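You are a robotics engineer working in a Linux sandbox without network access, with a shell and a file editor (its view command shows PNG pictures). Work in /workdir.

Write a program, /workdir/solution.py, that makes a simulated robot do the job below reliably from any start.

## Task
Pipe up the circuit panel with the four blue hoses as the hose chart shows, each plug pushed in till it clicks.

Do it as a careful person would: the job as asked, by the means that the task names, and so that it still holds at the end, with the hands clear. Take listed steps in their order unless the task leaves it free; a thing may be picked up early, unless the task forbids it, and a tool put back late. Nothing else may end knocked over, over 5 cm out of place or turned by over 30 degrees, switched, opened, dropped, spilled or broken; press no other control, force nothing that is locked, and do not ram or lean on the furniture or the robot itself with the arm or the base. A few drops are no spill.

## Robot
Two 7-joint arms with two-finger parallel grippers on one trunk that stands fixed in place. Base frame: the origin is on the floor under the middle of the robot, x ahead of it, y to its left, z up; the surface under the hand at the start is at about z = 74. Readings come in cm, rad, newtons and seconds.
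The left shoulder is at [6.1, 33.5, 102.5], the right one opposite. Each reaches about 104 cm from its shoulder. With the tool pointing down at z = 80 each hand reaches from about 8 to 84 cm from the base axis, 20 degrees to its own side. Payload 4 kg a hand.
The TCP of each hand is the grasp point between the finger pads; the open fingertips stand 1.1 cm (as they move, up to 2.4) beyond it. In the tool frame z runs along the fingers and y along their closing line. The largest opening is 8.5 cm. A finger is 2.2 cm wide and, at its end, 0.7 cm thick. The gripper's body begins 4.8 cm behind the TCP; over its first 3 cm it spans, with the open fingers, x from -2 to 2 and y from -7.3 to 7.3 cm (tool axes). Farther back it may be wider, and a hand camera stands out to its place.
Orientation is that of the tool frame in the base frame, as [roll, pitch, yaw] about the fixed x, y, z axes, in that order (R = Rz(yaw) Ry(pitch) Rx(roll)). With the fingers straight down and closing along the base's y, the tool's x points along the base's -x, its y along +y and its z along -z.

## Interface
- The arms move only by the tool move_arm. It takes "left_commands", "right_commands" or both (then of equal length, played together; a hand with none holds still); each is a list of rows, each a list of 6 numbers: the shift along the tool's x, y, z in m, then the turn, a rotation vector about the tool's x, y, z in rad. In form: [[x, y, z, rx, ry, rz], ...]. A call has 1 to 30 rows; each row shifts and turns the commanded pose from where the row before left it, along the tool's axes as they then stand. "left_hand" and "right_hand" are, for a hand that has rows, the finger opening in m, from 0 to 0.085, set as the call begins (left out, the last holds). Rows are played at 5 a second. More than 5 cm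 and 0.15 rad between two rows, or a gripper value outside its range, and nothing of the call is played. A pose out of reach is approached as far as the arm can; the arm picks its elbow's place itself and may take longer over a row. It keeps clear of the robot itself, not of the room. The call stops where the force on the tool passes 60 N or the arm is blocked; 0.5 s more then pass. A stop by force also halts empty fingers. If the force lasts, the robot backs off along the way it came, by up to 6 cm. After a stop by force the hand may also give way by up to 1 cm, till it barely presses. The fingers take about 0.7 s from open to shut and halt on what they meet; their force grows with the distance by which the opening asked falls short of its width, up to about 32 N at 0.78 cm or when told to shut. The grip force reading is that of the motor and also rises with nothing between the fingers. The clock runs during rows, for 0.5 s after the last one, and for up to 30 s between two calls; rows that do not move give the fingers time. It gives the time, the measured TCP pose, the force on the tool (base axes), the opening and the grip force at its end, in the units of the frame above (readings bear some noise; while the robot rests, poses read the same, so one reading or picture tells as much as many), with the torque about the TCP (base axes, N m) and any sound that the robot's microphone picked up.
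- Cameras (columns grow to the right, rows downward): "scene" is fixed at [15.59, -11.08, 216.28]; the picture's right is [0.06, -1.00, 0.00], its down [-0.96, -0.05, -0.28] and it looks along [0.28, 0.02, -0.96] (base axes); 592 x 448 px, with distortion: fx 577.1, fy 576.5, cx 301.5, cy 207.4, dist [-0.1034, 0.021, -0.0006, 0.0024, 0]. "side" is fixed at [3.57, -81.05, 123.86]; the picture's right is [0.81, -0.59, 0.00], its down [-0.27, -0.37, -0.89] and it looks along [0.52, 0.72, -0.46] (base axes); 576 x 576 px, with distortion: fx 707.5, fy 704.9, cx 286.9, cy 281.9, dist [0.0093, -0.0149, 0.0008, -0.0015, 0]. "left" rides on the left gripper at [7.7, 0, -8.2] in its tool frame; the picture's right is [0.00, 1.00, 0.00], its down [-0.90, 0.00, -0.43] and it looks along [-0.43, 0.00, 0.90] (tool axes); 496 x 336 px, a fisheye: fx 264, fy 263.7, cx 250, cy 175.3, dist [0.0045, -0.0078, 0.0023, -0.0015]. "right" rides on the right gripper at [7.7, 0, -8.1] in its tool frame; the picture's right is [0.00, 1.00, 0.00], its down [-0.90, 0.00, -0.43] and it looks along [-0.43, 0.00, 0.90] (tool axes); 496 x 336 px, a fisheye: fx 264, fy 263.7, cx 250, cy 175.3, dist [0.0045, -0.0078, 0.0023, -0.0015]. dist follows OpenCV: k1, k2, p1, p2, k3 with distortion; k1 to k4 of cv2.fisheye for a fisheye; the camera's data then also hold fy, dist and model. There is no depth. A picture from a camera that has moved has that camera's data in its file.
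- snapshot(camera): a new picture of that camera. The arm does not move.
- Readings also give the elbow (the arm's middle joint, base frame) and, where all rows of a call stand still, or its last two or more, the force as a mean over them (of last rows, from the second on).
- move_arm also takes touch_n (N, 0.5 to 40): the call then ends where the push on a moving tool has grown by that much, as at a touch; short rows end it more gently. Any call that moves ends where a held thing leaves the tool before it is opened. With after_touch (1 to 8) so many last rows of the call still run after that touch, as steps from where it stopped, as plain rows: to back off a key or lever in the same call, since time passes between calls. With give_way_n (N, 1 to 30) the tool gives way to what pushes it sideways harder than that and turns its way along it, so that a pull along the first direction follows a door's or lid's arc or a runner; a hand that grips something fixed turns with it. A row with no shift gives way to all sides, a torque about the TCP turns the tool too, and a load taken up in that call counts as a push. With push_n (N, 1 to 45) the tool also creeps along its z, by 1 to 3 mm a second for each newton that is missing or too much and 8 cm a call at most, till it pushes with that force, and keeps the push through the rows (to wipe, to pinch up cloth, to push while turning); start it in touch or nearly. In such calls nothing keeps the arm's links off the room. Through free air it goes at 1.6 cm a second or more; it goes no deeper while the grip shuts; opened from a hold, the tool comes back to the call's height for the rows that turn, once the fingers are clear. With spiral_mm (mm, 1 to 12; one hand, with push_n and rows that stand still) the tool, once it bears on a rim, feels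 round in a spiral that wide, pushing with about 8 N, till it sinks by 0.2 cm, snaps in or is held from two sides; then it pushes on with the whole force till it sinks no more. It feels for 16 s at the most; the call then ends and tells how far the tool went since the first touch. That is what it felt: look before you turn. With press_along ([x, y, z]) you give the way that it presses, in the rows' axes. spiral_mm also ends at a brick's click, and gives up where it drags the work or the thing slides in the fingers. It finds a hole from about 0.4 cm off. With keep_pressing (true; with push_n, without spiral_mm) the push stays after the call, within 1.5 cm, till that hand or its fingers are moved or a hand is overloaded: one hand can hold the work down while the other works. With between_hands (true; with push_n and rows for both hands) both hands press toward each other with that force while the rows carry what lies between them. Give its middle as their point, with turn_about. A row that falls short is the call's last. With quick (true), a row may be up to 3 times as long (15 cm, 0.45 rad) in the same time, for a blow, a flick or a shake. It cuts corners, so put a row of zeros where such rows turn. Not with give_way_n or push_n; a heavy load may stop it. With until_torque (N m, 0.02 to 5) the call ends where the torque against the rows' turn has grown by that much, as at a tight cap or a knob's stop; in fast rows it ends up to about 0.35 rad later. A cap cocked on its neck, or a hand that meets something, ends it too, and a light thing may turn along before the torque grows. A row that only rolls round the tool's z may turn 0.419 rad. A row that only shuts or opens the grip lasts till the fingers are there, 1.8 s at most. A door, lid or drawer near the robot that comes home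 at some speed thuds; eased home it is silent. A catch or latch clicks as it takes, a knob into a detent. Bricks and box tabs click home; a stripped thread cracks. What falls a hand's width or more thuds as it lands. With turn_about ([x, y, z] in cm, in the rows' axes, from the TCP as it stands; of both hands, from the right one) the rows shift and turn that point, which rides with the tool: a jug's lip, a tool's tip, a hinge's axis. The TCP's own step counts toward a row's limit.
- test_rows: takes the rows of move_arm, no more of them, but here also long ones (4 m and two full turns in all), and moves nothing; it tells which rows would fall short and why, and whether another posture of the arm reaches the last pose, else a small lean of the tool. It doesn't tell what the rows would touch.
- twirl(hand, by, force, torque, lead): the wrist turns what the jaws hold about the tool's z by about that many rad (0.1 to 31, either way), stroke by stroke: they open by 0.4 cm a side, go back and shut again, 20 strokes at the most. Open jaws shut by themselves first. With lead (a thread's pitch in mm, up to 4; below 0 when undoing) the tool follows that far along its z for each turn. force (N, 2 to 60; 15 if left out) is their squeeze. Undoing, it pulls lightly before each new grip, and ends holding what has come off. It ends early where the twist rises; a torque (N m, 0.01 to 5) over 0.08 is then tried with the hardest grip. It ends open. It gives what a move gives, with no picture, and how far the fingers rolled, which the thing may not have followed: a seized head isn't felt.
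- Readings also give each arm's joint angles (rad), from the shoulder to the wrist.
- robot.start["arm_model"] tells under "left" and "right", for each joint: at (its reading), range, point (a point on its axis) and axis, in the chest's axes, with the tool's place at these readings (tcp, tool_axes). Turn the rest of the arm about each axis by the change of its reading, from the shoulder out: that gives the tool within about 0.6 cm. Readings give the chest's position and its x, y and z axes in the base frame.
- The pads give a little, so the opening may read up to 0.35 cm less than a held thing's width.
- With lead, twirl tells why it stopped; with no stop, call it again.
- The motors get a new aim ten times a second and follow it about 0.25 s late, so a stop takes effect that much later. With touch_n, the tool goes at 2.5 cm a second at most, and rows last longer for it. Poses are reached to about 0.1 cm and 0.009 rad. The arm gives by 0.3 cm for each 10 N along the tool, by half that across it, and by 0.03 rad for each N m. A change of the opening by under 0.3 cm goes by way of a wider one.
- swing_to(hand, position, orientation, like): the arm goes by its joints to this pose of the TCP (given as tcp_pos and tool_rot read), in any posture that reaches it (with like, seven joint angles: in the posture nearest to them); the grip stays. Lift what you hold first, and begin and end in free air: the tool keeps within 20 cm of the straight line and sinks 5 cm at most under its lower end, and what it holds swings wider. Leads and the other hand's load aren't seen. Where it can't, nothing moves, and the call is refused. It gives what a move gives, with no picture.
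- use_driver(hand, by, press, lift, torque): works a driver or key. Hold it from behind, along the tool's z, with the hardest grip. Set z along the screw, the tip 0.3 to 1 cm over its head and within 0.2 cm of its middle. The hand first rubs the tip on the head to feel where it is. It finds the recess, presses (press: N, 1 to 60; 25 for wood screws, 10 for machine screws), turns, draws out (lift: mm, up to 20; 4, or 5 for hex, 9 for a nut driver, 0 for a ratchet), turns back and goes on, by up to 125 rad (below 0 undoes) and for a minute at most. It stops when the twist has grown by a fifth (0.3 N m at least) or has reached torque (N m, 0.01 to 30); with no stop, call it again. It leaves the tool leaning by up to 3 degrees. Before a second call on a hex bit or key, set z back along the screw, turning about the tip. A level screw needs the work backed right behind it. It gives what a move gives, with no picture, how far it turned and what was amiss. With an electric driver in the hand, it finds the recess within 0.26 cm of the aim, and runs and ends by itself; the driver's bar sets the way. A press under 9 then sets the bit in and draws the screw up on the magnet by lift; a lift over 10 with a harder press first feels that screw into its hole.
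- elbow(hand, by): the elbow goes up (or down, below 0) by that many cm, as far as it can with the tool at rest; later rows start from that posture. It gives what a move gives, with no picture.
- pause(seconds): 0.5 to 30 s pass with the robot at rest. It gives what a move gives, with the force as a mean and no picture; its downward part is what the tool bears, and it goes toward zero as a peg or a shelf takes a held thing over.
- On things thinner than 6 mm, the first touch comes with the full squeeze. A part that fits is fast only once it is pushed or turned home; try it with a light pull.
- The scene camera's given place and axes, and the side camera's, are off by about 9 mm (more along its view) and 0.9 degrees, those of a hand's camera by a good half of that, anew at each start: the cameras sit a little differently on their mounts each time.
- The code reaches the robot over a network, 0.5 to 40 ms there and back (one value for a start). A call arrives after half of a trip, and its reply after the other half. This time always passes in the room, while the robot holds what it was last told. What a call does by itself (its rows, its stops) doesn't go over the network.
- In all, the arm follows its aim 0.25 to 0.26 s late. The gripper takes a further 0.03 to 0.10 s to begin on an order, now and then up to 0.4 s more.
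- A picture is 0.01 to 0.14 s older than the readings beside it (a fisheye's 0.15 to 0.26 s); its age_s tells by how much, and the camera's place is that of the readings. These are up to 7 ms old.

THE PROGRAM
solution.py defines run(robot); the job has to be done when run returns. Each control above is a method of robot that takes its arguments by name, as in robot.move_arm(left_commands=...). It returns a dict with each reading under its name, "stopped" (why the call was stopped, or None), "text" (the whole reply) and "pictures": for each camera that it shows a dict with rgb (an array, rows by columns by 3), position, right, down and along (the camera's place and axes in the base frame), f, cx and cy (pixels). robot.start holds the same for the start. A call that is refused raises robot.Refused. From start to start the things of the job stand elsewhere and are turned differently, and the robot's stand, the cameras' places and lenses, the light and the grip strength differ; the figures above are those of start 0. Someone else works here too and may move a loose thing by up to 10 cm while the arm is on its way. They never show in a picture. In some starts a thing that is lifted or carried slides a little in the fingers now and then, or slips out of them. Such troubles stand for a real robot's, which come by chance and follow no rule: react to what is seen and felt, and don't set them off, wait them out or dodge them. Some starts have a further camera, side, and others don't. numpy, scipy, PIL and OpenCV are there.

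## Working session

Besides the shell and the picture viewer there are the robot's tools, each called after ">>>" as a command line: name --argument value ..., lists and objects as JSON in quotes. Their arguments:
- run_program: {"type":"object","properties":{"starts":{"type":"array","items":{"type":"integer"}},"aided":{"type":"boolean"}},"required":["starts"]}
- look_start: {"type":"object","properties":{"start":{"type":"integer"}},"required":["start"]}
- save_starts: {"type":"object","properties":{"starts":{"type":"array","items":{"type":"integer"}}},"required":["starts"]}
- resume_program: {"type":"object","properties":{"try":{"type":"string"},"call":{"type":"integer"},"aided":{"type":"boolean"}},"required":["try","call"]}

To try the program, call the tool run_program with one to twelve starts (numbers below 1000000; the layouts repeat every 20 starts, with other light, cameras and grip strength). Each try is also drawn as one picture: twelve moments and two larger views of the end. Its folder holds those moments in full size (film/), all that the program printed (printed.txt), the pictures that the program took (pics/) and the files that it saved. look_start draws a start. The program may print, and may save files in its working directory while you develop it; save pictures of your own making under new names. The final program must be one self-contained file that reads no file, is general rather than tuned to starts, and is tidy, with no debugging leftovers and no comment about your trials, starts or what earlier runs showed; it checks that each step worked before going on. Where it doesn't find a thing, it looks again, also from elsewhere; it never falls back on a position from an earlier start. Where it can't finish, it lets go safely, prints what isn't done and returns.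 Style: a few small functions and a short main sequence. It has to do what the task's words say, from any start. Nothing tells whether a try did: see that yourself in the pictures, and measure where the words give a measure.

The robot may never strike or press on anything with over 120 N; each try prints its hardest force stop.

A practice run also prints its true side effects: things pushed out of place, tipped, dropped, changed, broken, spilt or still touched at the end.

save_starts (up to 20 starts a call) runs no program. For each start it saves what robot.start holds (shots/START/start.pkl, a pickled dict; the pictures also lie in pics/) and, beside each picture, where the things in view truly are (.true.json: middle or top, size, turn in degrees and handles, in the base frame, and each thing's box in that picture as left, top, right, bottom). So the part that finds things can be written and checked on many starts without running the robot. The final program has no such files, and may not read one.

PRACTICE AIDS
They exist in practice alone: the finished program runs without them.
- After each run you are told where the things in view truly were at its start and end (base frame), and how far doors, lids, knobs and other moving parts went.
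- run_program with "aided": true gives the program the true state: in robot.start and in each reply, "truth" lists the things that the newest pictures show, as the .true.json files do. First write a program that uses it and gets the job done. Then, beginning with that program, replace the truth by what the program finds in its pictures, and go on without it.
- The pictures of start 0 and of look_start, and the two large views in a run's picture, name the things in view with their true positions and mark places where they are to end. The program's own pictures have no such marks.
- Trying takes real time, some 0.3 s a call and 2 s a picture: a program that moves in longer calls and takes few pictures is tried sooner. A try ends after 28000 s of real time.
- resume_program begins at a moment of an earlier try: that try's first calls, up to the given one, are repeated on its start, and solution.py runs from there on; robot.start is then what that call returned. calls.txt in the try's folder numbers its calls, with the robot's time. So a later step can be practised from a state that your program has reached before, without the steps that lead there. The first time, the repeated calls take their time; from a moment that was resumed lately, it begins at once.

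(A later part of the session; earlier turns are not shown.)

View /workdir/v/a.png

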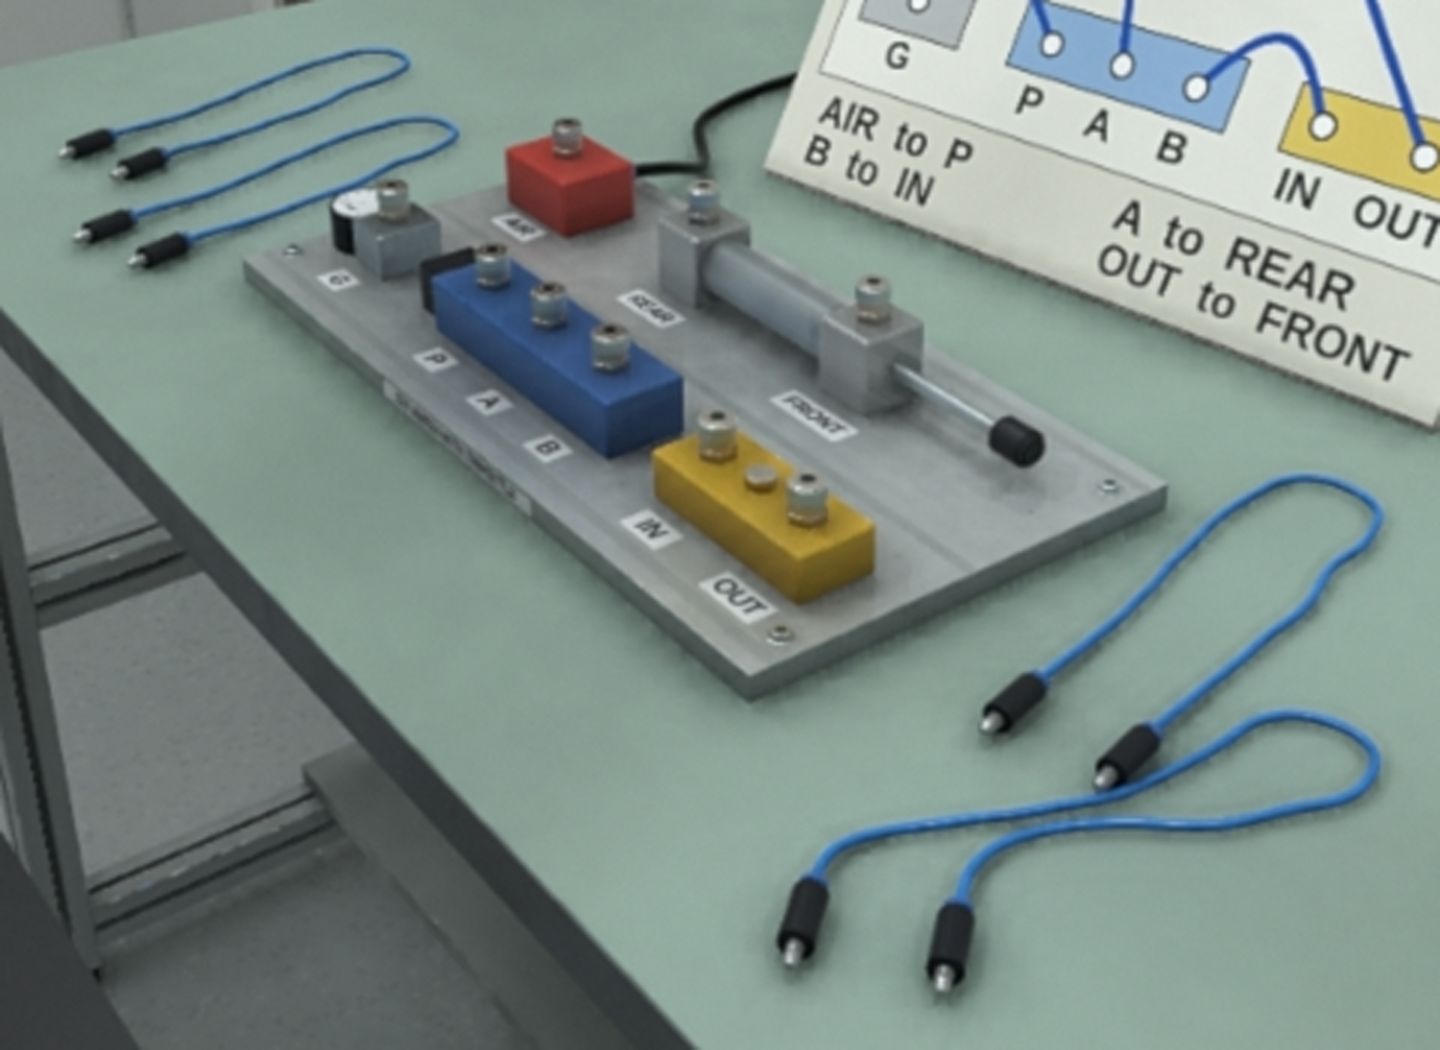

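View /workdir/v/b.png

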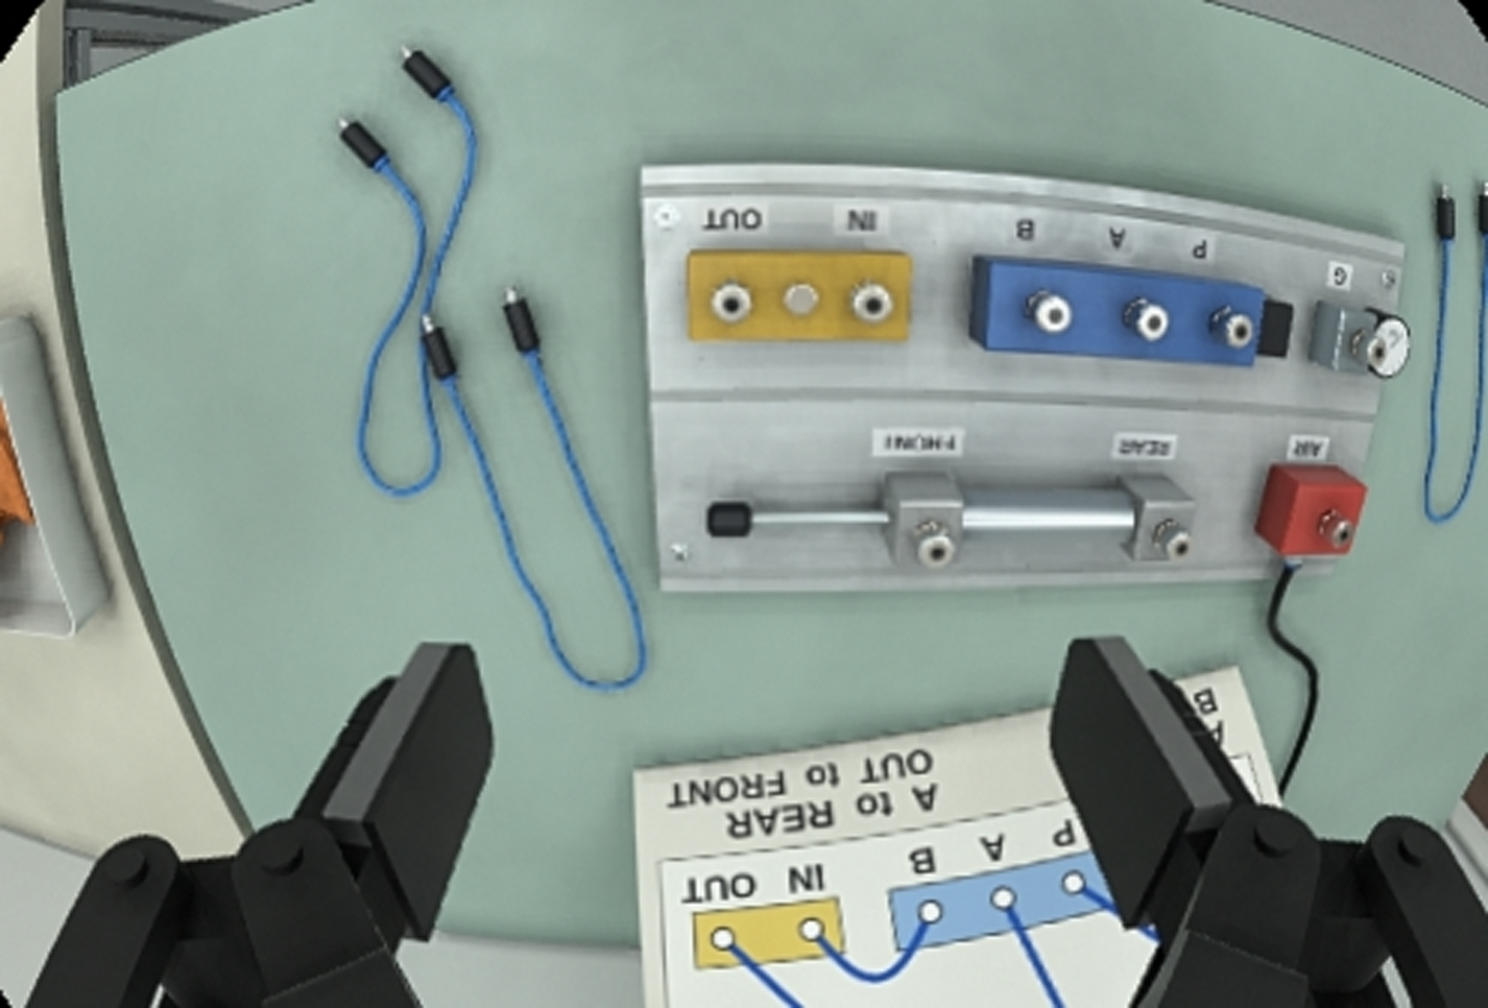

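```bash
cd /workdir; mkdir -p dev; cat > dev/lib0.py <<'EOF'
import pickle
import numpy as np, cv2
from scipy.spatial.transform import Rotation as Rot
np.set_printoptions(precision=3, suppress=True, linewidth=160)
def unit(v):
    v=np.asarray(v,float); return v/np.linalg.norm(v)
def pose_of(r,h):
    return np.array(r[h+'_tcp_pos'],float), Rot.from_euler('xyz',r[h+'_tool_rot']).as_matrix()
def tool_R(yaw,tilt):
    """tilt>0: fingers lean toward the camera side (tool x); yaw 0: tool x = -base x"""
    R0=np.array([[-1,0,0],[0,1,0],[0,0,-1.]])
    return Rot.from_euler('z',yaw,degrees=True).as_matrix()@R0@Rot.from_euler('y',tilt,degrees=True).as_matrix()
def rows_between(p0,R0,p1,R1,step=4.0,turn=0.13):
    rv=Rot.from_matrix(R0.T@R1).as_rotvec()
    n=max(1,int(np.ceil(max(np.linalg.norm(p1-p0)/step,np.linalg.norm(rv)/turn))))
    rows=[]
    for i in range(n):
        R=R0@Rot.from_rotvec(rv*i/n).as_matrix()
        rows.append([float(x) for x in np.r_[R.T@(p1-p0)/n/100,rv/n]])
    return rows
class Bot:
    def __init__(s,robot):
        s.robot=robot; s.r=robot.start; s.log=[]; s.shots=[]
    def pose(s,h): return pose_of(s.r,h)
    def take(s,r):
        s.r=r; return r
    def move(s,h,rows,width=None,**k):
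        for i in range(0,len(rows),30):
            a={h+'_commands':rows[i:i+30]}
            if width is not None: a[h+'_hand']=width/100
            s.take(s.robot.move_arm(**a,**k))
            if s.r['stopped']: print('stopped:',s.r['stopped']); break
        return s.r
    def go(s,h,p,R,width=None,step=4.0,turn=0.13,**k):
        p0,R0=s.pose(h)
        s.move(h,rows_between(p0,R0,np.array(p,float),R,step,turn),width,**k)
        q,Q=s.pose(h)
        print(h,'go',np.array(p,float),'err',q-p,Rot.from_matrix(Q@R.T).as_rotvec(),'F',s.r[h+'_ft_force'],'w',s.r[h+'_width'],'j',s.r[h+'_joint angles'])
        return s.r
    def snap(s,c,tag=''):
        r=s.robot.snapshot(camera=c)
        d=dict(r['pictures'][c]); d['cam']=c; d['tag']=tag; d['read']={k:v for k,v in s.r.items() if k not in('pictures','arm_model')}
        d['truth']=r.get('truth')
        s.shots.append(d); return d
    def save(s,name='shots.pkl'):
        pickle.dump(s.shots,open(name,'wb'))
EOF
cat > dev/exp1.py <<'EOF'
def run(robot):
    b=Bot(robot)
    print([m for m in dir(robot) if not m.startswith('_')])
    b.go('left',[40,40,105],tool_R(0,0))
    print(b.r['text']); print(b.r.keys(), b.r['pictures'].keys())
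    r=robot.snapshot(camera='right'); print(r['text']); print(r.keys())
    for p,yaw,tilt in [([52,-8,100],0,0),([50,-8,95],0,25),([46,-18,90],0,25),([46,-5,90],0,25),([46,8,90],0,25),([52,-15,88],0,0),([50,-10,92],60,0),([50,-10,92],-60,0),([46,-8,88],0,-30)]:
        b.go('right',p,tool_R(yaw,tilt))
        b.move('right',[[0]*6]*2)
        b.snap('right')
    b.go('right',[48,-30,95],tool_R(0,0))
    b.go('right',[48,-38,82],tool_R(15,45))
    b.move('right',[[0]*6]*2)
    b.snap('right')
    b.move('right',[[0]*6]*4,width=3)
    b.snap('right')
    b.snap('side')
    b.move('right',[[0]*6]*4,width=1.3)
    b.snap('right')
    b.snap('scene')
    b.save()
EOF
cat dev/lib0.py dev/exp1.py > solution.py
```

```text
(no output)
```

>>> run_program --starts '[0]' --aided true

```text
start 0: the program ran to its end; ended at 39 s after 39 calls; force stops 0; side effects: none; picture: runs/002_start0/film.png
truly, at the start (base frame, cm): air hose middle [53.7, 35.9, 74.3]; hose plug middle [40.6, 34.7, 74.6], turned -74.0 degrees; hose plug middle [41.9, 30.0, 74.6], turned -74.0 degrees; air hose middle [50.2, 23.9, 74.3]; hose plug middle [37.1, 23.1, 74.6], turned -76.0 degrees; hose plug middle [38.3, 18.5, 74.6], turned -76.0 degrees; air hose middle [61.3, -35.7, 74.3]; hose plug middle [48.2, -36.5, 74.6], turned -76.0 degrees; hose plug middle [49.4, -41.1, 74.6], turned -76.0 degrees; air hose middle [48.2, -42.4, 74.3]; hose plug middle [35.2, -40.8, 74.6], turned -50.0 degrees; hose plug middle [38.2, -44.5, 74.6], turned -50.0 degrees; hose chart middle [83.8, -10.6, 87.3], turned -81.0 degrees
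truly, at the end (base frame, cm): air hose middle [53.7, 35.9, 74.3]; hose plug middle [40.6, 34.7, 74.6], turned -74.0 degrees; hose plug middle [41.9, 30.0, 74.6], turned -74.0 degrees; air hose middle [50.2, 23.9, 74.3]; hose plug middle [37.1, 23.1, 74.6], turned -76.0 degrees; hose plug middle [38.3, 18.5, 74.6], turned -76.0 degrees; air hose middle [61.3, -35.7, 74.3]; hose plug middle [48.2, -36.5, 74.6], turned -76.0 degrees; hose plug middle [49.4, -41.1, 74.6], turned -76.0 degrees; air hose middle [48.2, -42.4, 74.3]; hose plug middle [35.2, -40.8, 74.6], turned -50.0 degrees; hose plug middle [38.2, -44.5, 74.6], turned -50.0 degrees; hose chart middle [83.8, -10.6, 87.3], turned -81.0 degrees
]
right_moment: [-0.01, -0.01, 0.01]
right_width: 8.55
right_grip_force: 0.1
right_joint angles: [-0.55, 0.592, -1.278, 1.461, 0.564, 1.501, 2.426]
right_elbow: [25.03, -45.82, 137.42]
left joints allow a turn about the tool's z of: [0.873, -6.283]
chest position: [-0.0, -0.01, 102.48]
chest axes: [[1.0, 0.0, 0.0], [0.0, 1.0, 0.0], [0.0, 0.0, 1.0]]
dict_keys(['stopped', 'text', 'time_s', 'left_tcp_pos', 'left_tool_rot', 'left_ft_force', 'left_moment', 'left_width', 'left_grip_force', 'left_joint angles', 'left_elbow', 'right_tcp_pos', 'right_tool_rot', 'right_ft_force', 'right_moment', 'right_width', 'right_grip_force', 'right_joint angles', 'right_elbow', "left joints allow a turn about the tool's z of", 'chest position', 'chest axes', 'truth', 'pictures']) dict_keys([])
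taken
dict_keys(['stopped', 'text', 'taken', 'truth', 'pictures'])
right go [ 52.  -8. 100.] err [-0.04 -0.02  0.02] [-0.001  0.    -0.001] F [0.0, 0.7, -0.5] w 8.55 j [-0.017, 0.77, -1.082, 1.244, 0.665, 1.491, 2.164]
right go [50. -8. 95.] err [-0.01  0.05 -0.01] [-0.001 -0.    -0.001] F [-0.3, 0.0, 0.1] w 8.55 j [0.07, 1.047, -1.04, 0.92, 0.518, 1.819, 2.281]
right go [ 46. -18.  90.] err [ 0.    0.09 -0.01] [ 0.001 -0.003 -0.   ] F [0.2, 0.2, 0.6] w 8.55 j [-0.227, 0.997, -1.087, 1.347, 0.548, 1.592, 2.3]
right go [46. -5. 90.] err [-0.03 -0.21  0.19] [-0.    -0.     0.006] F [-0.2, -0.6, 0.1] w 8.55 j [0.07, 1.059, -1.047, 1.126, 0.517, 1.634, 2.18]
right go [46.  8. 90.] err [ 0.1  -0.1   0.01] [-0.001  0.004 -0.003] F [-1.0, -0.3, 0.8] w 8.55 j [0.41, 1.185, -0.983, 0.695, 0.513, 1.775, 2.136]
right go [ 52. -15.  88.] err [-0.07  0.07 -0.08] [0.002 0.    0.002] F [-0.1, -0.7, -0.5] w 8.55 j [-0.192, 0.853, -1.031, 1.567, 0.773, 1.175, 2.143]
right go [ 50. -10.  92.] err [-0.01 -0.06 -0.02] [ 0.007 -0.006 -0.002] F [-0.2, 0.2, -0.7] w 8.55 j [-0.155, 0.916, -1.271, 1.508, 0.885, 1.365, 3.007]
right go [ 50. -10.  92.] err [-0.05 -0.07 -0.02] [-0.009  0.007  0.001] F [-0.5, -0.4, 0.4] w 8.55 j [0.026, 0.698, -0.791, 1.494, 0.52, 1.178, 1.19]
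right go [46. -8. 88.] err [-0.06  0.11 -0.02] [ 0.001  0.001 -0.001] F [0.4, 0.0, 1.0] w 8.55 j [0.272, 0.541, -0.714, 2.101, 1.36, 0.745, 1.166]
right go [ 48. -30.  95.] err [0.12 0.   0.12] [ 0.004 -0.006  0.006] F [-0.1, 0.3, 0.8] w 8.55 j [-0.71, 0.766, -1.361, 1.707, 0.773, 1.321, 2.342]
right go [ 48. -38.  82.] err [-0.06 -0.1  -0.03] [-0.004  0.006 -0.003] F [0.4, -0.3, -0.2] w 8.55 j [-0.36, 1.323, -1.016, 1.058, 0.84, 2.004, 2.847]
```

```bash
cd /workdir; ls runs/002_start0 runs/002_start0/pics; head -30 runs/002_start0/printed.txt; cat > dev/mont.py <<'EOF'
import sys,pickle,cv2,numpy as np
def mont(ims,cols,scale=1.0,labels=None):
    H=max(i.shape[0] for i in ims); W=max(i.shape[1] for i in ims)
    out=[]
    for k,i in enumerate(ims):
        c=np.zeros((H,W,3),np.uint8); c[:i.shape[0],:i.shape[1]]=i
        c=cv2.resize(c,None,fx=scale,fy=scale,interpolation=cv2.INTER_CUBIC if scale>1 else cv2.INTER_AREA)
        cv2.putText(c,str(labels[k] if labels else k),(4,16),0,0.5,(0,0,255),1,cv2.LINE_AA); out.append(c)
    while len(out)%cols: out.append(np.zeros_like(out[0]))
    return np.vstack([np.hstack(out[i:i+cols]) for i in range(0,len(out),cols)])
if __name__=='__main__':
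    S=pickle.load(open(sys.argv[1],'rb')); idx=eval(sys.argv[2]); cols=int(sys.argv[3]); sc=float(sys.argv[4])
    cv2.imwrite('/workdir/v/m.png',mont([S[i]['rgb'][:,:,::-1] for i in idx],cols,sc,[f"{i} {S[i]['cam']} {S[i]['tag']}" for i in idx]))
EOF
python3 dev/mont.py runs/002_start0/shots.pkl "range(12)" 3 1.1
```

```text
runs/002_start0:
calls.txt
film
film.png
pics
printed.txt
shots.pkl
solution.py

runs/002_start0/pics:
000_left.json
000_left.png
000_right.json
000_right.png
000_scene.json
000_scene.png
000_side.json
000_side.png
002_right.json
002_right.png
006_right.json
006_right.png
009_right.json
009_right.png
012_right.json
012_right.png
016_right.json
016_right.png
019_right.json
019_right.png
023_right.json
023_right.png
026_right.json
026_right.png
030_right.json
030_right.png
033_right.json
033_right.png
038_right.json
038_right.png
040_right.json
040_right.png
041_side.json
041_side.png
044_right.json
044_right.png
045_scene.json
045_scene.png
['Refused', 'start']
left go [ 40.  40. 105.] err [ 0.04 -0.06  0.09] [-0.004 -0.002 -0.001] F [0.7, -0.1, -0.4] w 8.54 j [-1.152, 0.271, -1.185, 1.709, 0.255, 1.333, 3.061]
time_s: 2.7
left_tcp_pos: [40.04, 39.94, 105.09]
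left_tool_rot: [-3.138, 0.002, 3.141]
left_ft_force: [0.7, -0.1, -0.4]
left_moment: [0.0, 0.03, -0.01]
left_width: 8.54
left_grip_force: 0.1
left_joint angles: [-1.152, 0.271, -1.185, 1.709, 0.255, 1.333, 3.061]
left_elbow: [9.83, 43.31, 143.06]
right_tcp_pos: [48.38, -24.8, 104.95]
right_tool_rot: [3.14, 0.0, 3.141]
right_ft_force: [0.2, -0.7, -0.7]
right_moment: [-0.01, -0.01, 0.01]
right_width: 8.55
right_grip_force: 0.1
right_joint angles: [-0.55, 0.592, -1.278, 1.461, 0.564, 1.501, 2.426]
right_elbow: [25.03, -45.82, 137.42]
left joints allow a turn about the tool's z of: [0.873, -6.283]
chest position: [-0.0, -0.01, 102.48]
chest axes: [[1.0, 0.0, 0.0], [0.0, 1.0, 0.0], [0.0, 0.0, 1.0]]
dict_keys(['stopped', 'text', 'time_s', 'left_tcp_pos', 'left_tool_rot', 'left_ft_force', 'left_moment', 'left_width', 'left_grip_force', 'left_joint angles', 'left_elbow', 'right_tcp_pos', 'right_tool_rot', 'right_ft_force', 'right_moment', 'right_width', 'right_grip_force', 'right_joint angles', 'right_elbow', "left joints allow a turn about the tool's z of", 'chest position', 'chest axes', 'truth', 'pictures']) dict_keys([])
taken
dict_keys(['stopped', 'text', 'taken', 'truth', 'pictures'])
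right go [ 52.  -8. 100.] err [-0.04 -0.02  0.02] [-0.001  0.    -0.001] F [0.0, 0.7, -0.5] w 8.55 j [-0.017, 0.77, -1.082, 1.244, 0.665, 1.491, 2.164]
right go [50. -8. 95.] err [-0.01  0.05 -0.01] [-0.001 -0.    -0.001] F [-0.3, 0.0, 0.1] w 8.55 j [0.07, 1.047, -1.04, 0.92, 0.518, 1.819, 2.281]
right go [ 46. -18.  90.] err [ 0.    0.09 -0.01] [ 0.001 -0.003 -0.   ] F [0.2, 0.2, 0.6] w 8.55 j [-0.227, 0.997, -1.087, 1.347, 0.548, 1.592, 2.3]
right go [46. -5. 90.] err [-0.03 -0.21  0.19] [-0.    -0.     0.006] F [-0.2, -0.6, 0.1] w 8.55 j [0.07, 1.059, -1.047, 1.126, 0.517, 1.634, 2.18]
right go [46.  8. 90.] err [ 0.1  -0.1   0.01] [-0.001  0.004 -0.003] F [-1.0, -0.3, 0.8] w 8.55 j [0.41, 1.185, -0.983, 0.695, 0.513, 1.775, 2.136]
```

View /workdir/v/m.png

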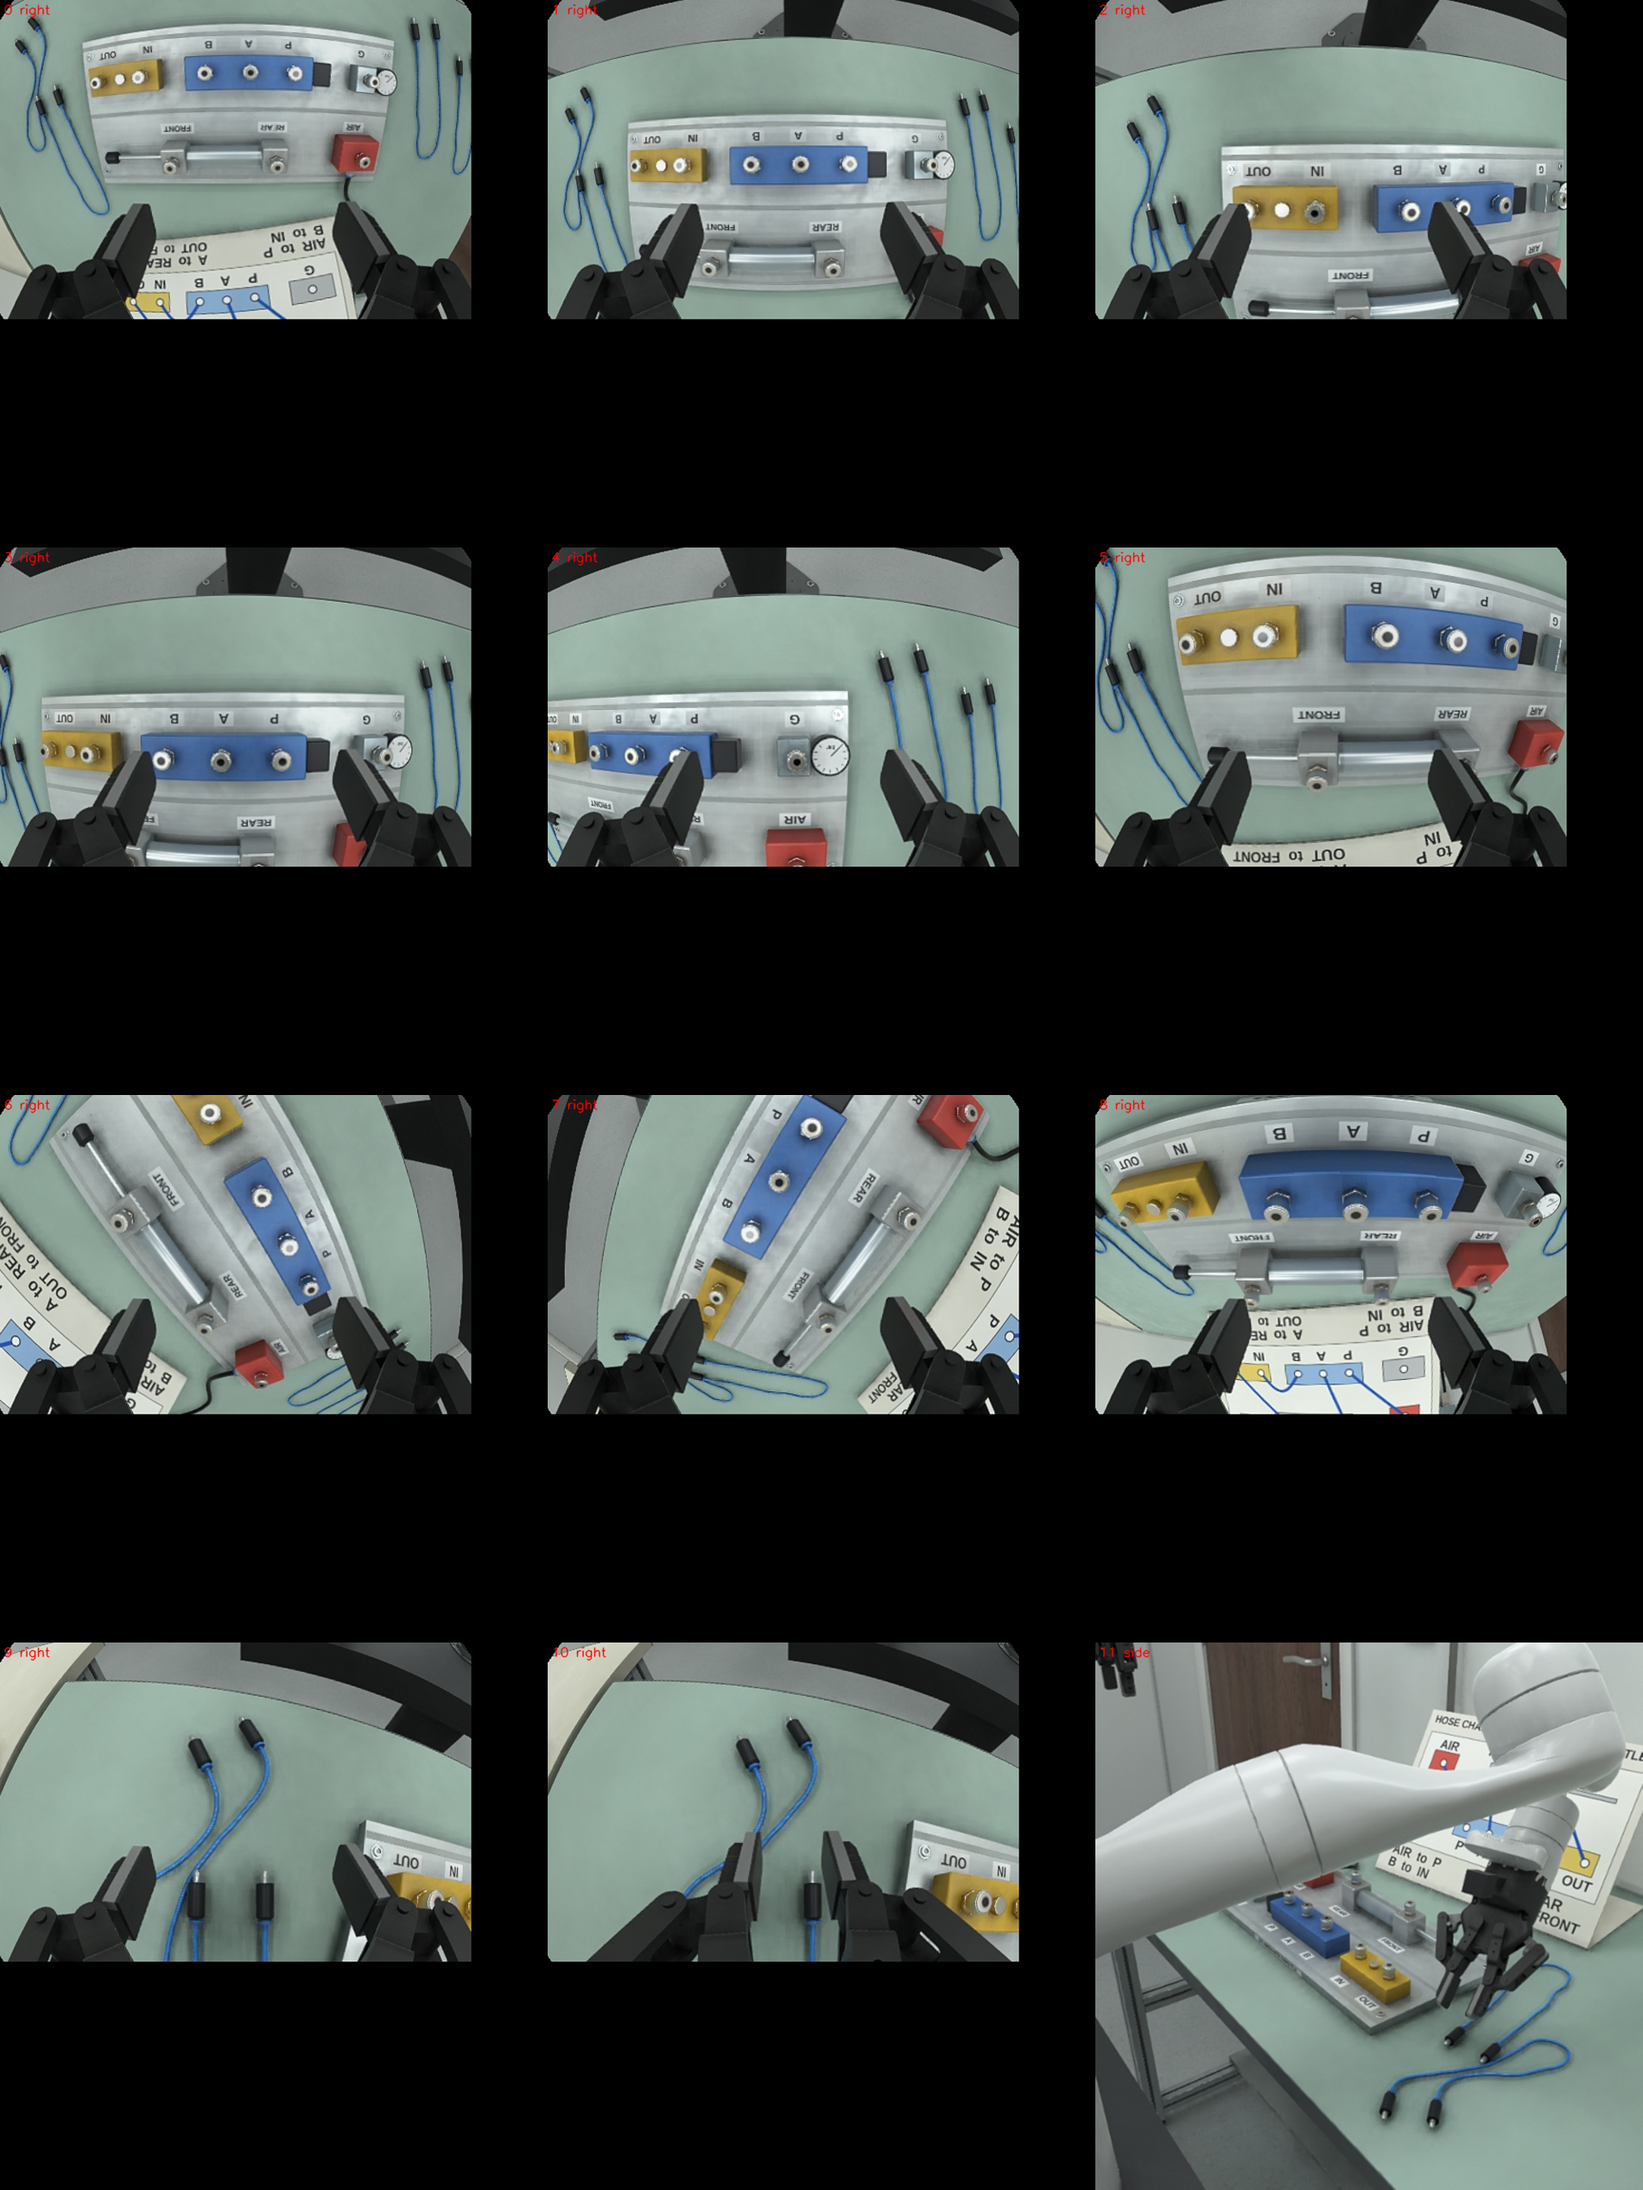

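```bash
cd /workdir; cat > dev/cam.py <<'EOF'
import numpy as np, cv2
from scipy.spatial.transform import Rotation as Rot
def cam_pose(d):
    R=np.array([d['right'],d['down'],d['along']],float).T
    u,_,vt=np.linalg.svd(R)
    return np.array(d['position'],float),u@vt
def project(d,X,fix=None):
    p,R=cam_pose(d)
    if fix is not None:
        p=p+R@fix[:3]; R=R@Rot.from_rotvec(fix[3:6]).as_matrix()
    c=(np.asarray(X,float)-p)@R
    k=d['dist']
    if d['model']=='fisheye':
        r=np.hypot(c[...,0],c[...,1])+1e-12; th=np.arctan2(r,c[...,2]); t2=th*th
        s=th*(1+t2*(k[0]+t2*(k[1]+t2*(k[2]+t2*k[3]))))/r
        x,y=c[...,0]*s,c[...,1]*s
    else:
        a,b=c[...,0]/c[...,2],c[...,1]/c[...,2]; r2=a*a+b*b
        s=1+r2*(k[0]+r2*(k[1]+r2*k[4]))
        x=a*s+2*k[2]*a*b+k[3]*(r2+2*a*a); y=b*s+k[2]*(r2+2*b*b)+2*k[3]*a*b
    return np.stack([d['f']*x+d['cx'],d['fy']*y+d['cy']],-1)
def ray(d,uv,fix=None):
    p,R=cam_pose(d)
    if fix is not None:
        p=p+R@fix[:3]; R=R@Rot.from_rotvec(fix[3:6]).as_matrix()
    uv=np.asarray(uv,float); K=np.array([[d['f'],0,d['cx']],[0,d['fy'],d['cy']],[0,0,1]])
    if d['model']=='fisheye':
        x=(uv[...,0]-d['cx'])/d['f']; y=(uv[...,1]-d['cy'])/d['fy']; r=np.hypot(x,y)+1e-12; th=r.copy(); k=d['dist']
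        for _ in range(6):
            t2=th*th; th=r/(1+t2*(k[0]+t2*(k[1]+t2*(k[2]+t2*k[3]))))
        c=np.stack([x/r*np.sin(th),y/r*np.sin(th),np.cos(th)],-1)
    else:
        n=cv2.undistortPoints(uv.reshape(-1,1,2),K,np.array(d['dist'],float)).reshape(uv.shape)
        c=np.concatenate([n,np.ones(uv.shape[:-1]+(1,))],-1); c/=np.linalg.norm(c,axis=-1,keepdims=True)
    return p,c@R.T
def on_plane(d,uv,z,fix=None):
    p,v=ray(d,uv,fix); return p+v*((z-p[2])/v[...,2])[...,None]
def patch(d,c,ex,ey,half,res,fix=None):
    n=int(round(half/res)); g=np.arange(-n,n+1)*res
    X=np.asarray(c)+g[None,:,None]*np.asarray(ex)+g[:,None,None]*np.asarray(ey)
    uv=project(d,X,fix).astype(np.float32)
    return cv2.remap(d['rgb'],uv[...,0],uv[...,1],cv2.INTER_CUBIC)
EOF
cat > dev/t1.py <<'EOF'
import sys; sys.path.insert(0,'dev')
from cam import *; from mont import mont; import pickle
np.set_printoptions(precision=3,suppress=True)
S=pickle.load(open('runs/002_start0/shots.pkl','rb'))
k=496/476
a={'OUT':[(0,96,84),(1,645-553,167)],'IN':[(0,139,78),(5,1276-1106,643-553)],'B':[(0,206,74),(8,1288-1106,1225-1106)],'A':[(0,253,73),(8,1369-1106,1226-1106)],'P':[(0,298,74),(8,1444-1106,1226-1106)],'G':[(0,378,84),(4,804-553,770-553)],'FRONT':[(0,172,169),(5,1329-1106,791-553)],'REAR':[(0,279,169),(6,207,1343-1106)],'AIR':[(0,369,162),(7,981-553,1124-1106)]}
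P={}
for n,o in a.items():
    A=np.zeros((3,3));b=np.zeros(3)
    for i,u,v in o:
        p,r=ray(S[i],np.array([u*k,v*k])); M=np.eye(3)-np.outer(r,r); A+=M;b+=M@p
    P[n]=np.linalg.solve(A,b); print(n,P[n])
P['OUT']=on_plane(S[0],np.array([96*k,84*k]),P['IN'][2])
pickle.dump(P,open('v/P0.pkl','wb'))
ims=[]
for i in range(9):
    for n in P: ims.append(patch(S[i],P[n],[0,1,0],[1,0,0],1.6,0.025)[:,:,::-1])
cv2.imwrite('v/m.png',mont(ims,9,1,['']*81))
EOF
python3 dev/t1.py
```

```text
OUT [ 46.648 -28.416  75.102]
IN [ 46.229 -19.191  80.912]
B [ 46.345 -11.674  79.76 ]
A [46.261 -6.533 80.041]
P [46.225 -1.537 79.895]
G [46.647  8.736 80.102]
FRONT [ 57.262 -16.197  81.317]
REAR [58.006 -3.136 80.04 ]
AIR [52.972  4.049 88.738]
```

View /workdir/v/m.png

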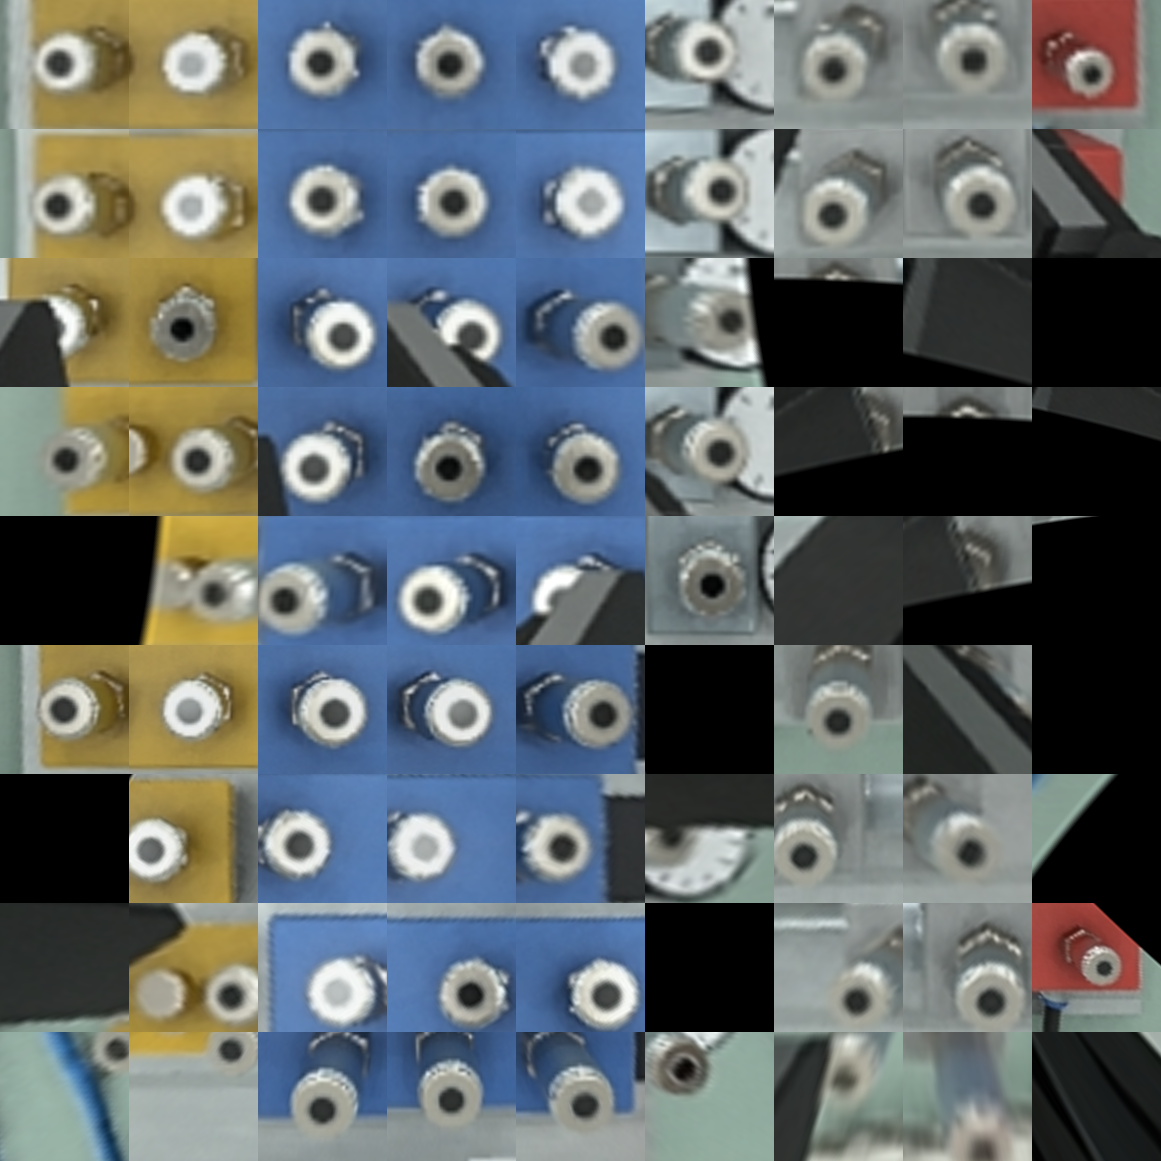

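```bash
cd /workdir; cat > dev/t2.py <<'EOF'
import sys; sys.path.insert(0,'dev')
from cam import *; from mont import mont; import pickle
from scipy.optimize import least_squares
np.set_printoptions(precision=3,suppress=True,linewidth=160)
S=pickle.load(open('runs/002_start0/shots.pkl','rb'))[:9]
P=pickle.load(open('v/P0.pkl','rb'))
P['OUT']=on_plane(S[0],np.array([100,87.5]),79.5); P['AIR']=on_plane(S[0],np.array([384.5,169]),80.5); P['IN']=on_plane(S[0],np.array([145,81]),79.5)
P['FRONT']=on_plane(S[0],np.array([179,176]),80.8);P['REAR']=on_plane(S[0],np.array([291,176]),80.8)
res=0.025
g=np.arange(-22,23)*res; rr=np.hypot(g[:,None],g[None,:])
T=np.clip((rr-0.32)/0.12+0.5,0,1).astype(np.float32); M=(rr<0.55).astype(np.float32)
def find(d,X,fix,half):
    im=patch(d,X,[1,0,0],[0,1,0],half+0.55,res,fix).astype(np.float32).mean(2)
    c=cv2.matchTemplate(im,T,cv2.TM_CCOEFF_NORMED,mask=M); c[~np.isfinite(c)]=0
    j,i=np.unravel_index(c.argmax(),c.shape)
    if min(i,j)==0 or max(i,j)==len(c)-1: return None,0
    di=0.5*(c[j,i-1]-c[j,i+1])/(c[j,i-1]-2*c[j,i]+c[j,i+1]); dj=0.5*(c[j-1,i]-c[j+1,i])/(c[j-1,i]-2*c[j,i]+c[j+1,i])
    n=(len(c)-1)/2
    return project(d,X+np.array([i+di-n,j+dj-n,0])*res,fix),c[j,i]
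names=list(P); X=np.array([P[n] for n in names]); fix=np.zeros(6)
for it,half in enumerate([1,0.8,0.5,0.4]):
    obs=[]
    for k,d in enumerate(S):
        for j in range(9):
            uv,sc=find(d,X[j],fix,half)
            if sc>0.88: obs.append((k,j,uv,sc))
    def f(x):
        return np.concatenate([project(S[k],x[6:].reshape(-1,3)[j],x[:6])-uv for k,j,uv,_ in obs])
    o=least_squares(f,np.r_[fix,X.ravel()],loss='soft_l1',f_scale=0.3)
    fix=o.x[:6];X=o.x[6:].reshape(-1,3); print(len(obs),np.sqrt(np.mean(o.fun**2)),fix[:3],np.degrees(fix[3:]))
for n,x in zip(names,X): print(n,x)
for (k,j,uv,sc),e in zip(obs,o.fun.reshape(-1,2)): print(k,names[j],round(float(sc),2),e,end=' | ')
cov=np.linalg.inv(o.jac.T@o.jac)*np.mean(o.fun**2); print();print(np.sqrt(np.diag(cov)))
pickle.dump((dict(zip(names,X)),fix),open('v/P1.pkl','wb'))
EOF
python3 dev/t2.py
```

```text
59 0.1475433794934331 [-0.305  0.451  0.644] [-0.443  0.09   0.293]
58 0.14278635119226454 [-0.308  0.452  0.643] [-0.441  0.096  0.295]
58 0.14274642686661929 [-0.308  0.452  0.643] [-0.441  0.096  0.295]
58 0.14273860555401033 [-0.308  0.452  0.643] [-0.441  0.096  0.295]
OUT [ 47.174 -25.799  79.659]
IN [ 47.16  -19.803  79.658]
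B [ 47.148 -11.814  80.247]
A [47.144 -6.813 80.243]
P [47.13  -1.82  80.252]
G [47.311  8.493 79.878]
FRONT [ 58.153 -16.494  81.265]
REAR [58.163 -3.485 81.222]
AIR [57.839  8.534 80.612]
0 OUT 0.96 [0.078 0.046] | 0 IN 0.97 [-0.024  0.045] | 0 B 0.97 [-0.038  0.064] | 0 A 0.98 [0.075 0.064] | 0 P 0.97 [0.179 0.008] | 0 G 0.96 [0.18 0.11] | 0 FRONT 0.96 [0.055 0.121] | 0 REAR 0.97 [0.099 0.243] | 0 AIR 0.96 [-0.012  0.226] | 1 OUT 0.97 [-0.017  0.001] | 1 IN 0.97 [-0.018 -0.091] | 1 B 0.96 [-0.284 -0.014] | 1 A 0.97 [-0.11  -0.112] | 1 P 0.97 [-0.196 -0.152] | 1 G 0.97 [-0.257 -0.211] | 1 FRONT 0.98 [-0.037 -0.212] | 1 REAR 0.98 [-0.284 -0.159] | 2 IN 0.97 [0.133 0.263] | 2 B 0.96 [-0.115  0.076] | 2 P 0.98 [-0.325  0.161] | 2 G 0.96 [-0.111  0.089] | 3 OUT 0.98 [0.092 0.272] | 3 IN 0.97 [0.17  0.206] | 3 B 0.96 [0.106 0.075] | 3 A 0.97 [0.163 0.199] | 3 P 0.96 [0.109 0.082] | 3 G 0.98 [0.138 0.031] | 4 IN 0.96 [-0.144 -0.06 ] | 4 B 0.98 [-0.017  0.005] | 4 A 0.97 [-0.019 -0.055] | 4 G 0.96 [-0.024 -0.016] | 5 OUT 0.95 [-0.12  -0.205] | 5 IN 0.96 [-0.231 -0.542] | 5 B 0.97 [-0.04  -0.249] | 5 A 0.96 [-0.278 -0.355] | 5 P 0.98 [-0.102 -0.122] | 5 FRONT 0.99 [-0.087 -0.001] | 6 IN 0.97 [-0.023 -0.135] | 6 B 0.97 [0.163 0.266] | 6 A 0.98 [0.074 0.066] | 6 P 0.97 [ 0.069 -0.05 ] | 6 FRONT 0.99 [-0.015  0.1  ] | 6 REAR 0.97 [ 0.051 -0.03 ] | 6 AIR 0.89 [ 0.055 -0.218] | 7 IN 0.96 [ 0.232 -0.193] | 7 B 0.98 [ 0.128 -0.011] | 7 A 0.98 [0.109 0.027] | 7 P 0.96 [ 0.017 -0.168] | 7 FRONT 0.98 [ 0.01  -0.039] | 7 REAR 0.99 [ 0.062 -0.034] | 7 AIR 0.99 [-0.028 -0.058] | 8 OUT 0.98 [-0.003  0.012] | 8 IN 0.99 [0.027 0.042] | 8 B 0.99 [-0.025 -0.003] | 8 A 0.99 [0.02  0.107] | 8 P 0.99 [0.01  0.195] | 8 REAR 0.94 [0.031 0.013] | 8 AIR 0.94 [0.036 0.076] | 
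[0.01  0.012 0.008 0.    0.    0.    0.01  0.018 0.02  0.007 0.009 0.015 0.006 0.006 0.012 0.006 0.006 0.013 0.007 0.008 0.015 0.01  0.012 0.026 0.017 0.009
 0.026 0.014 0.01  0.018 0.019 0.023 0.023]
```

```bash
cd /workdir; cat > dev/t3.py <<'EOF'
import sys; sys.path.insert(0,'dev')
from cam import *; from mont import mont; import pickle
np.set_printoptions(precision=3,suppress=True,linewidth=160)
S=pickle.load(open('runs/002_start0/shots.pkl','rb'))
P,fix=pickle.load(open('v/P1.pkl','rb'))
ims=[]
for i,c,a in [(9,[48.2,-36.5,74.65],14),(9,[49.4,-41.1,74.65],14),(9,[35.2,-40.8,74.65],40),(4,[38.3,18.5,74.65],14)]:
    a=np.radians(a)
    im=patch(S[i],c,[np.cos(a),np.sin(a),0],[np.sin(a),-np.cos(a),0],3,0.015,fix)[100:300,:,::-1].copy()
    for k in range(-5,6):
        x=int(200+k*0.5/0.015); cv2.line(im,(x,0),(x,12 if k%2==0 else 6),(0,0,255)); 
        y=int(100+k*0.5/0.015); cv2.line(im,(0,y),(12 if k%2==0 else 6,y),(0,0,255))
    ims.append(im)
a=mont(ims,2,1.2)
b=cv2.resize(S[12]['rgb'][:,:,::-1],None,fx=a.shape[1]/496,fy=a.shape[1]/496,interpolation=cv2.INTER_CUBIC)
cv2.imwrite('v/m.png',np.vstack([a,b]))
EOF
python3 dev/t3.py
```

```text
(no output)
```

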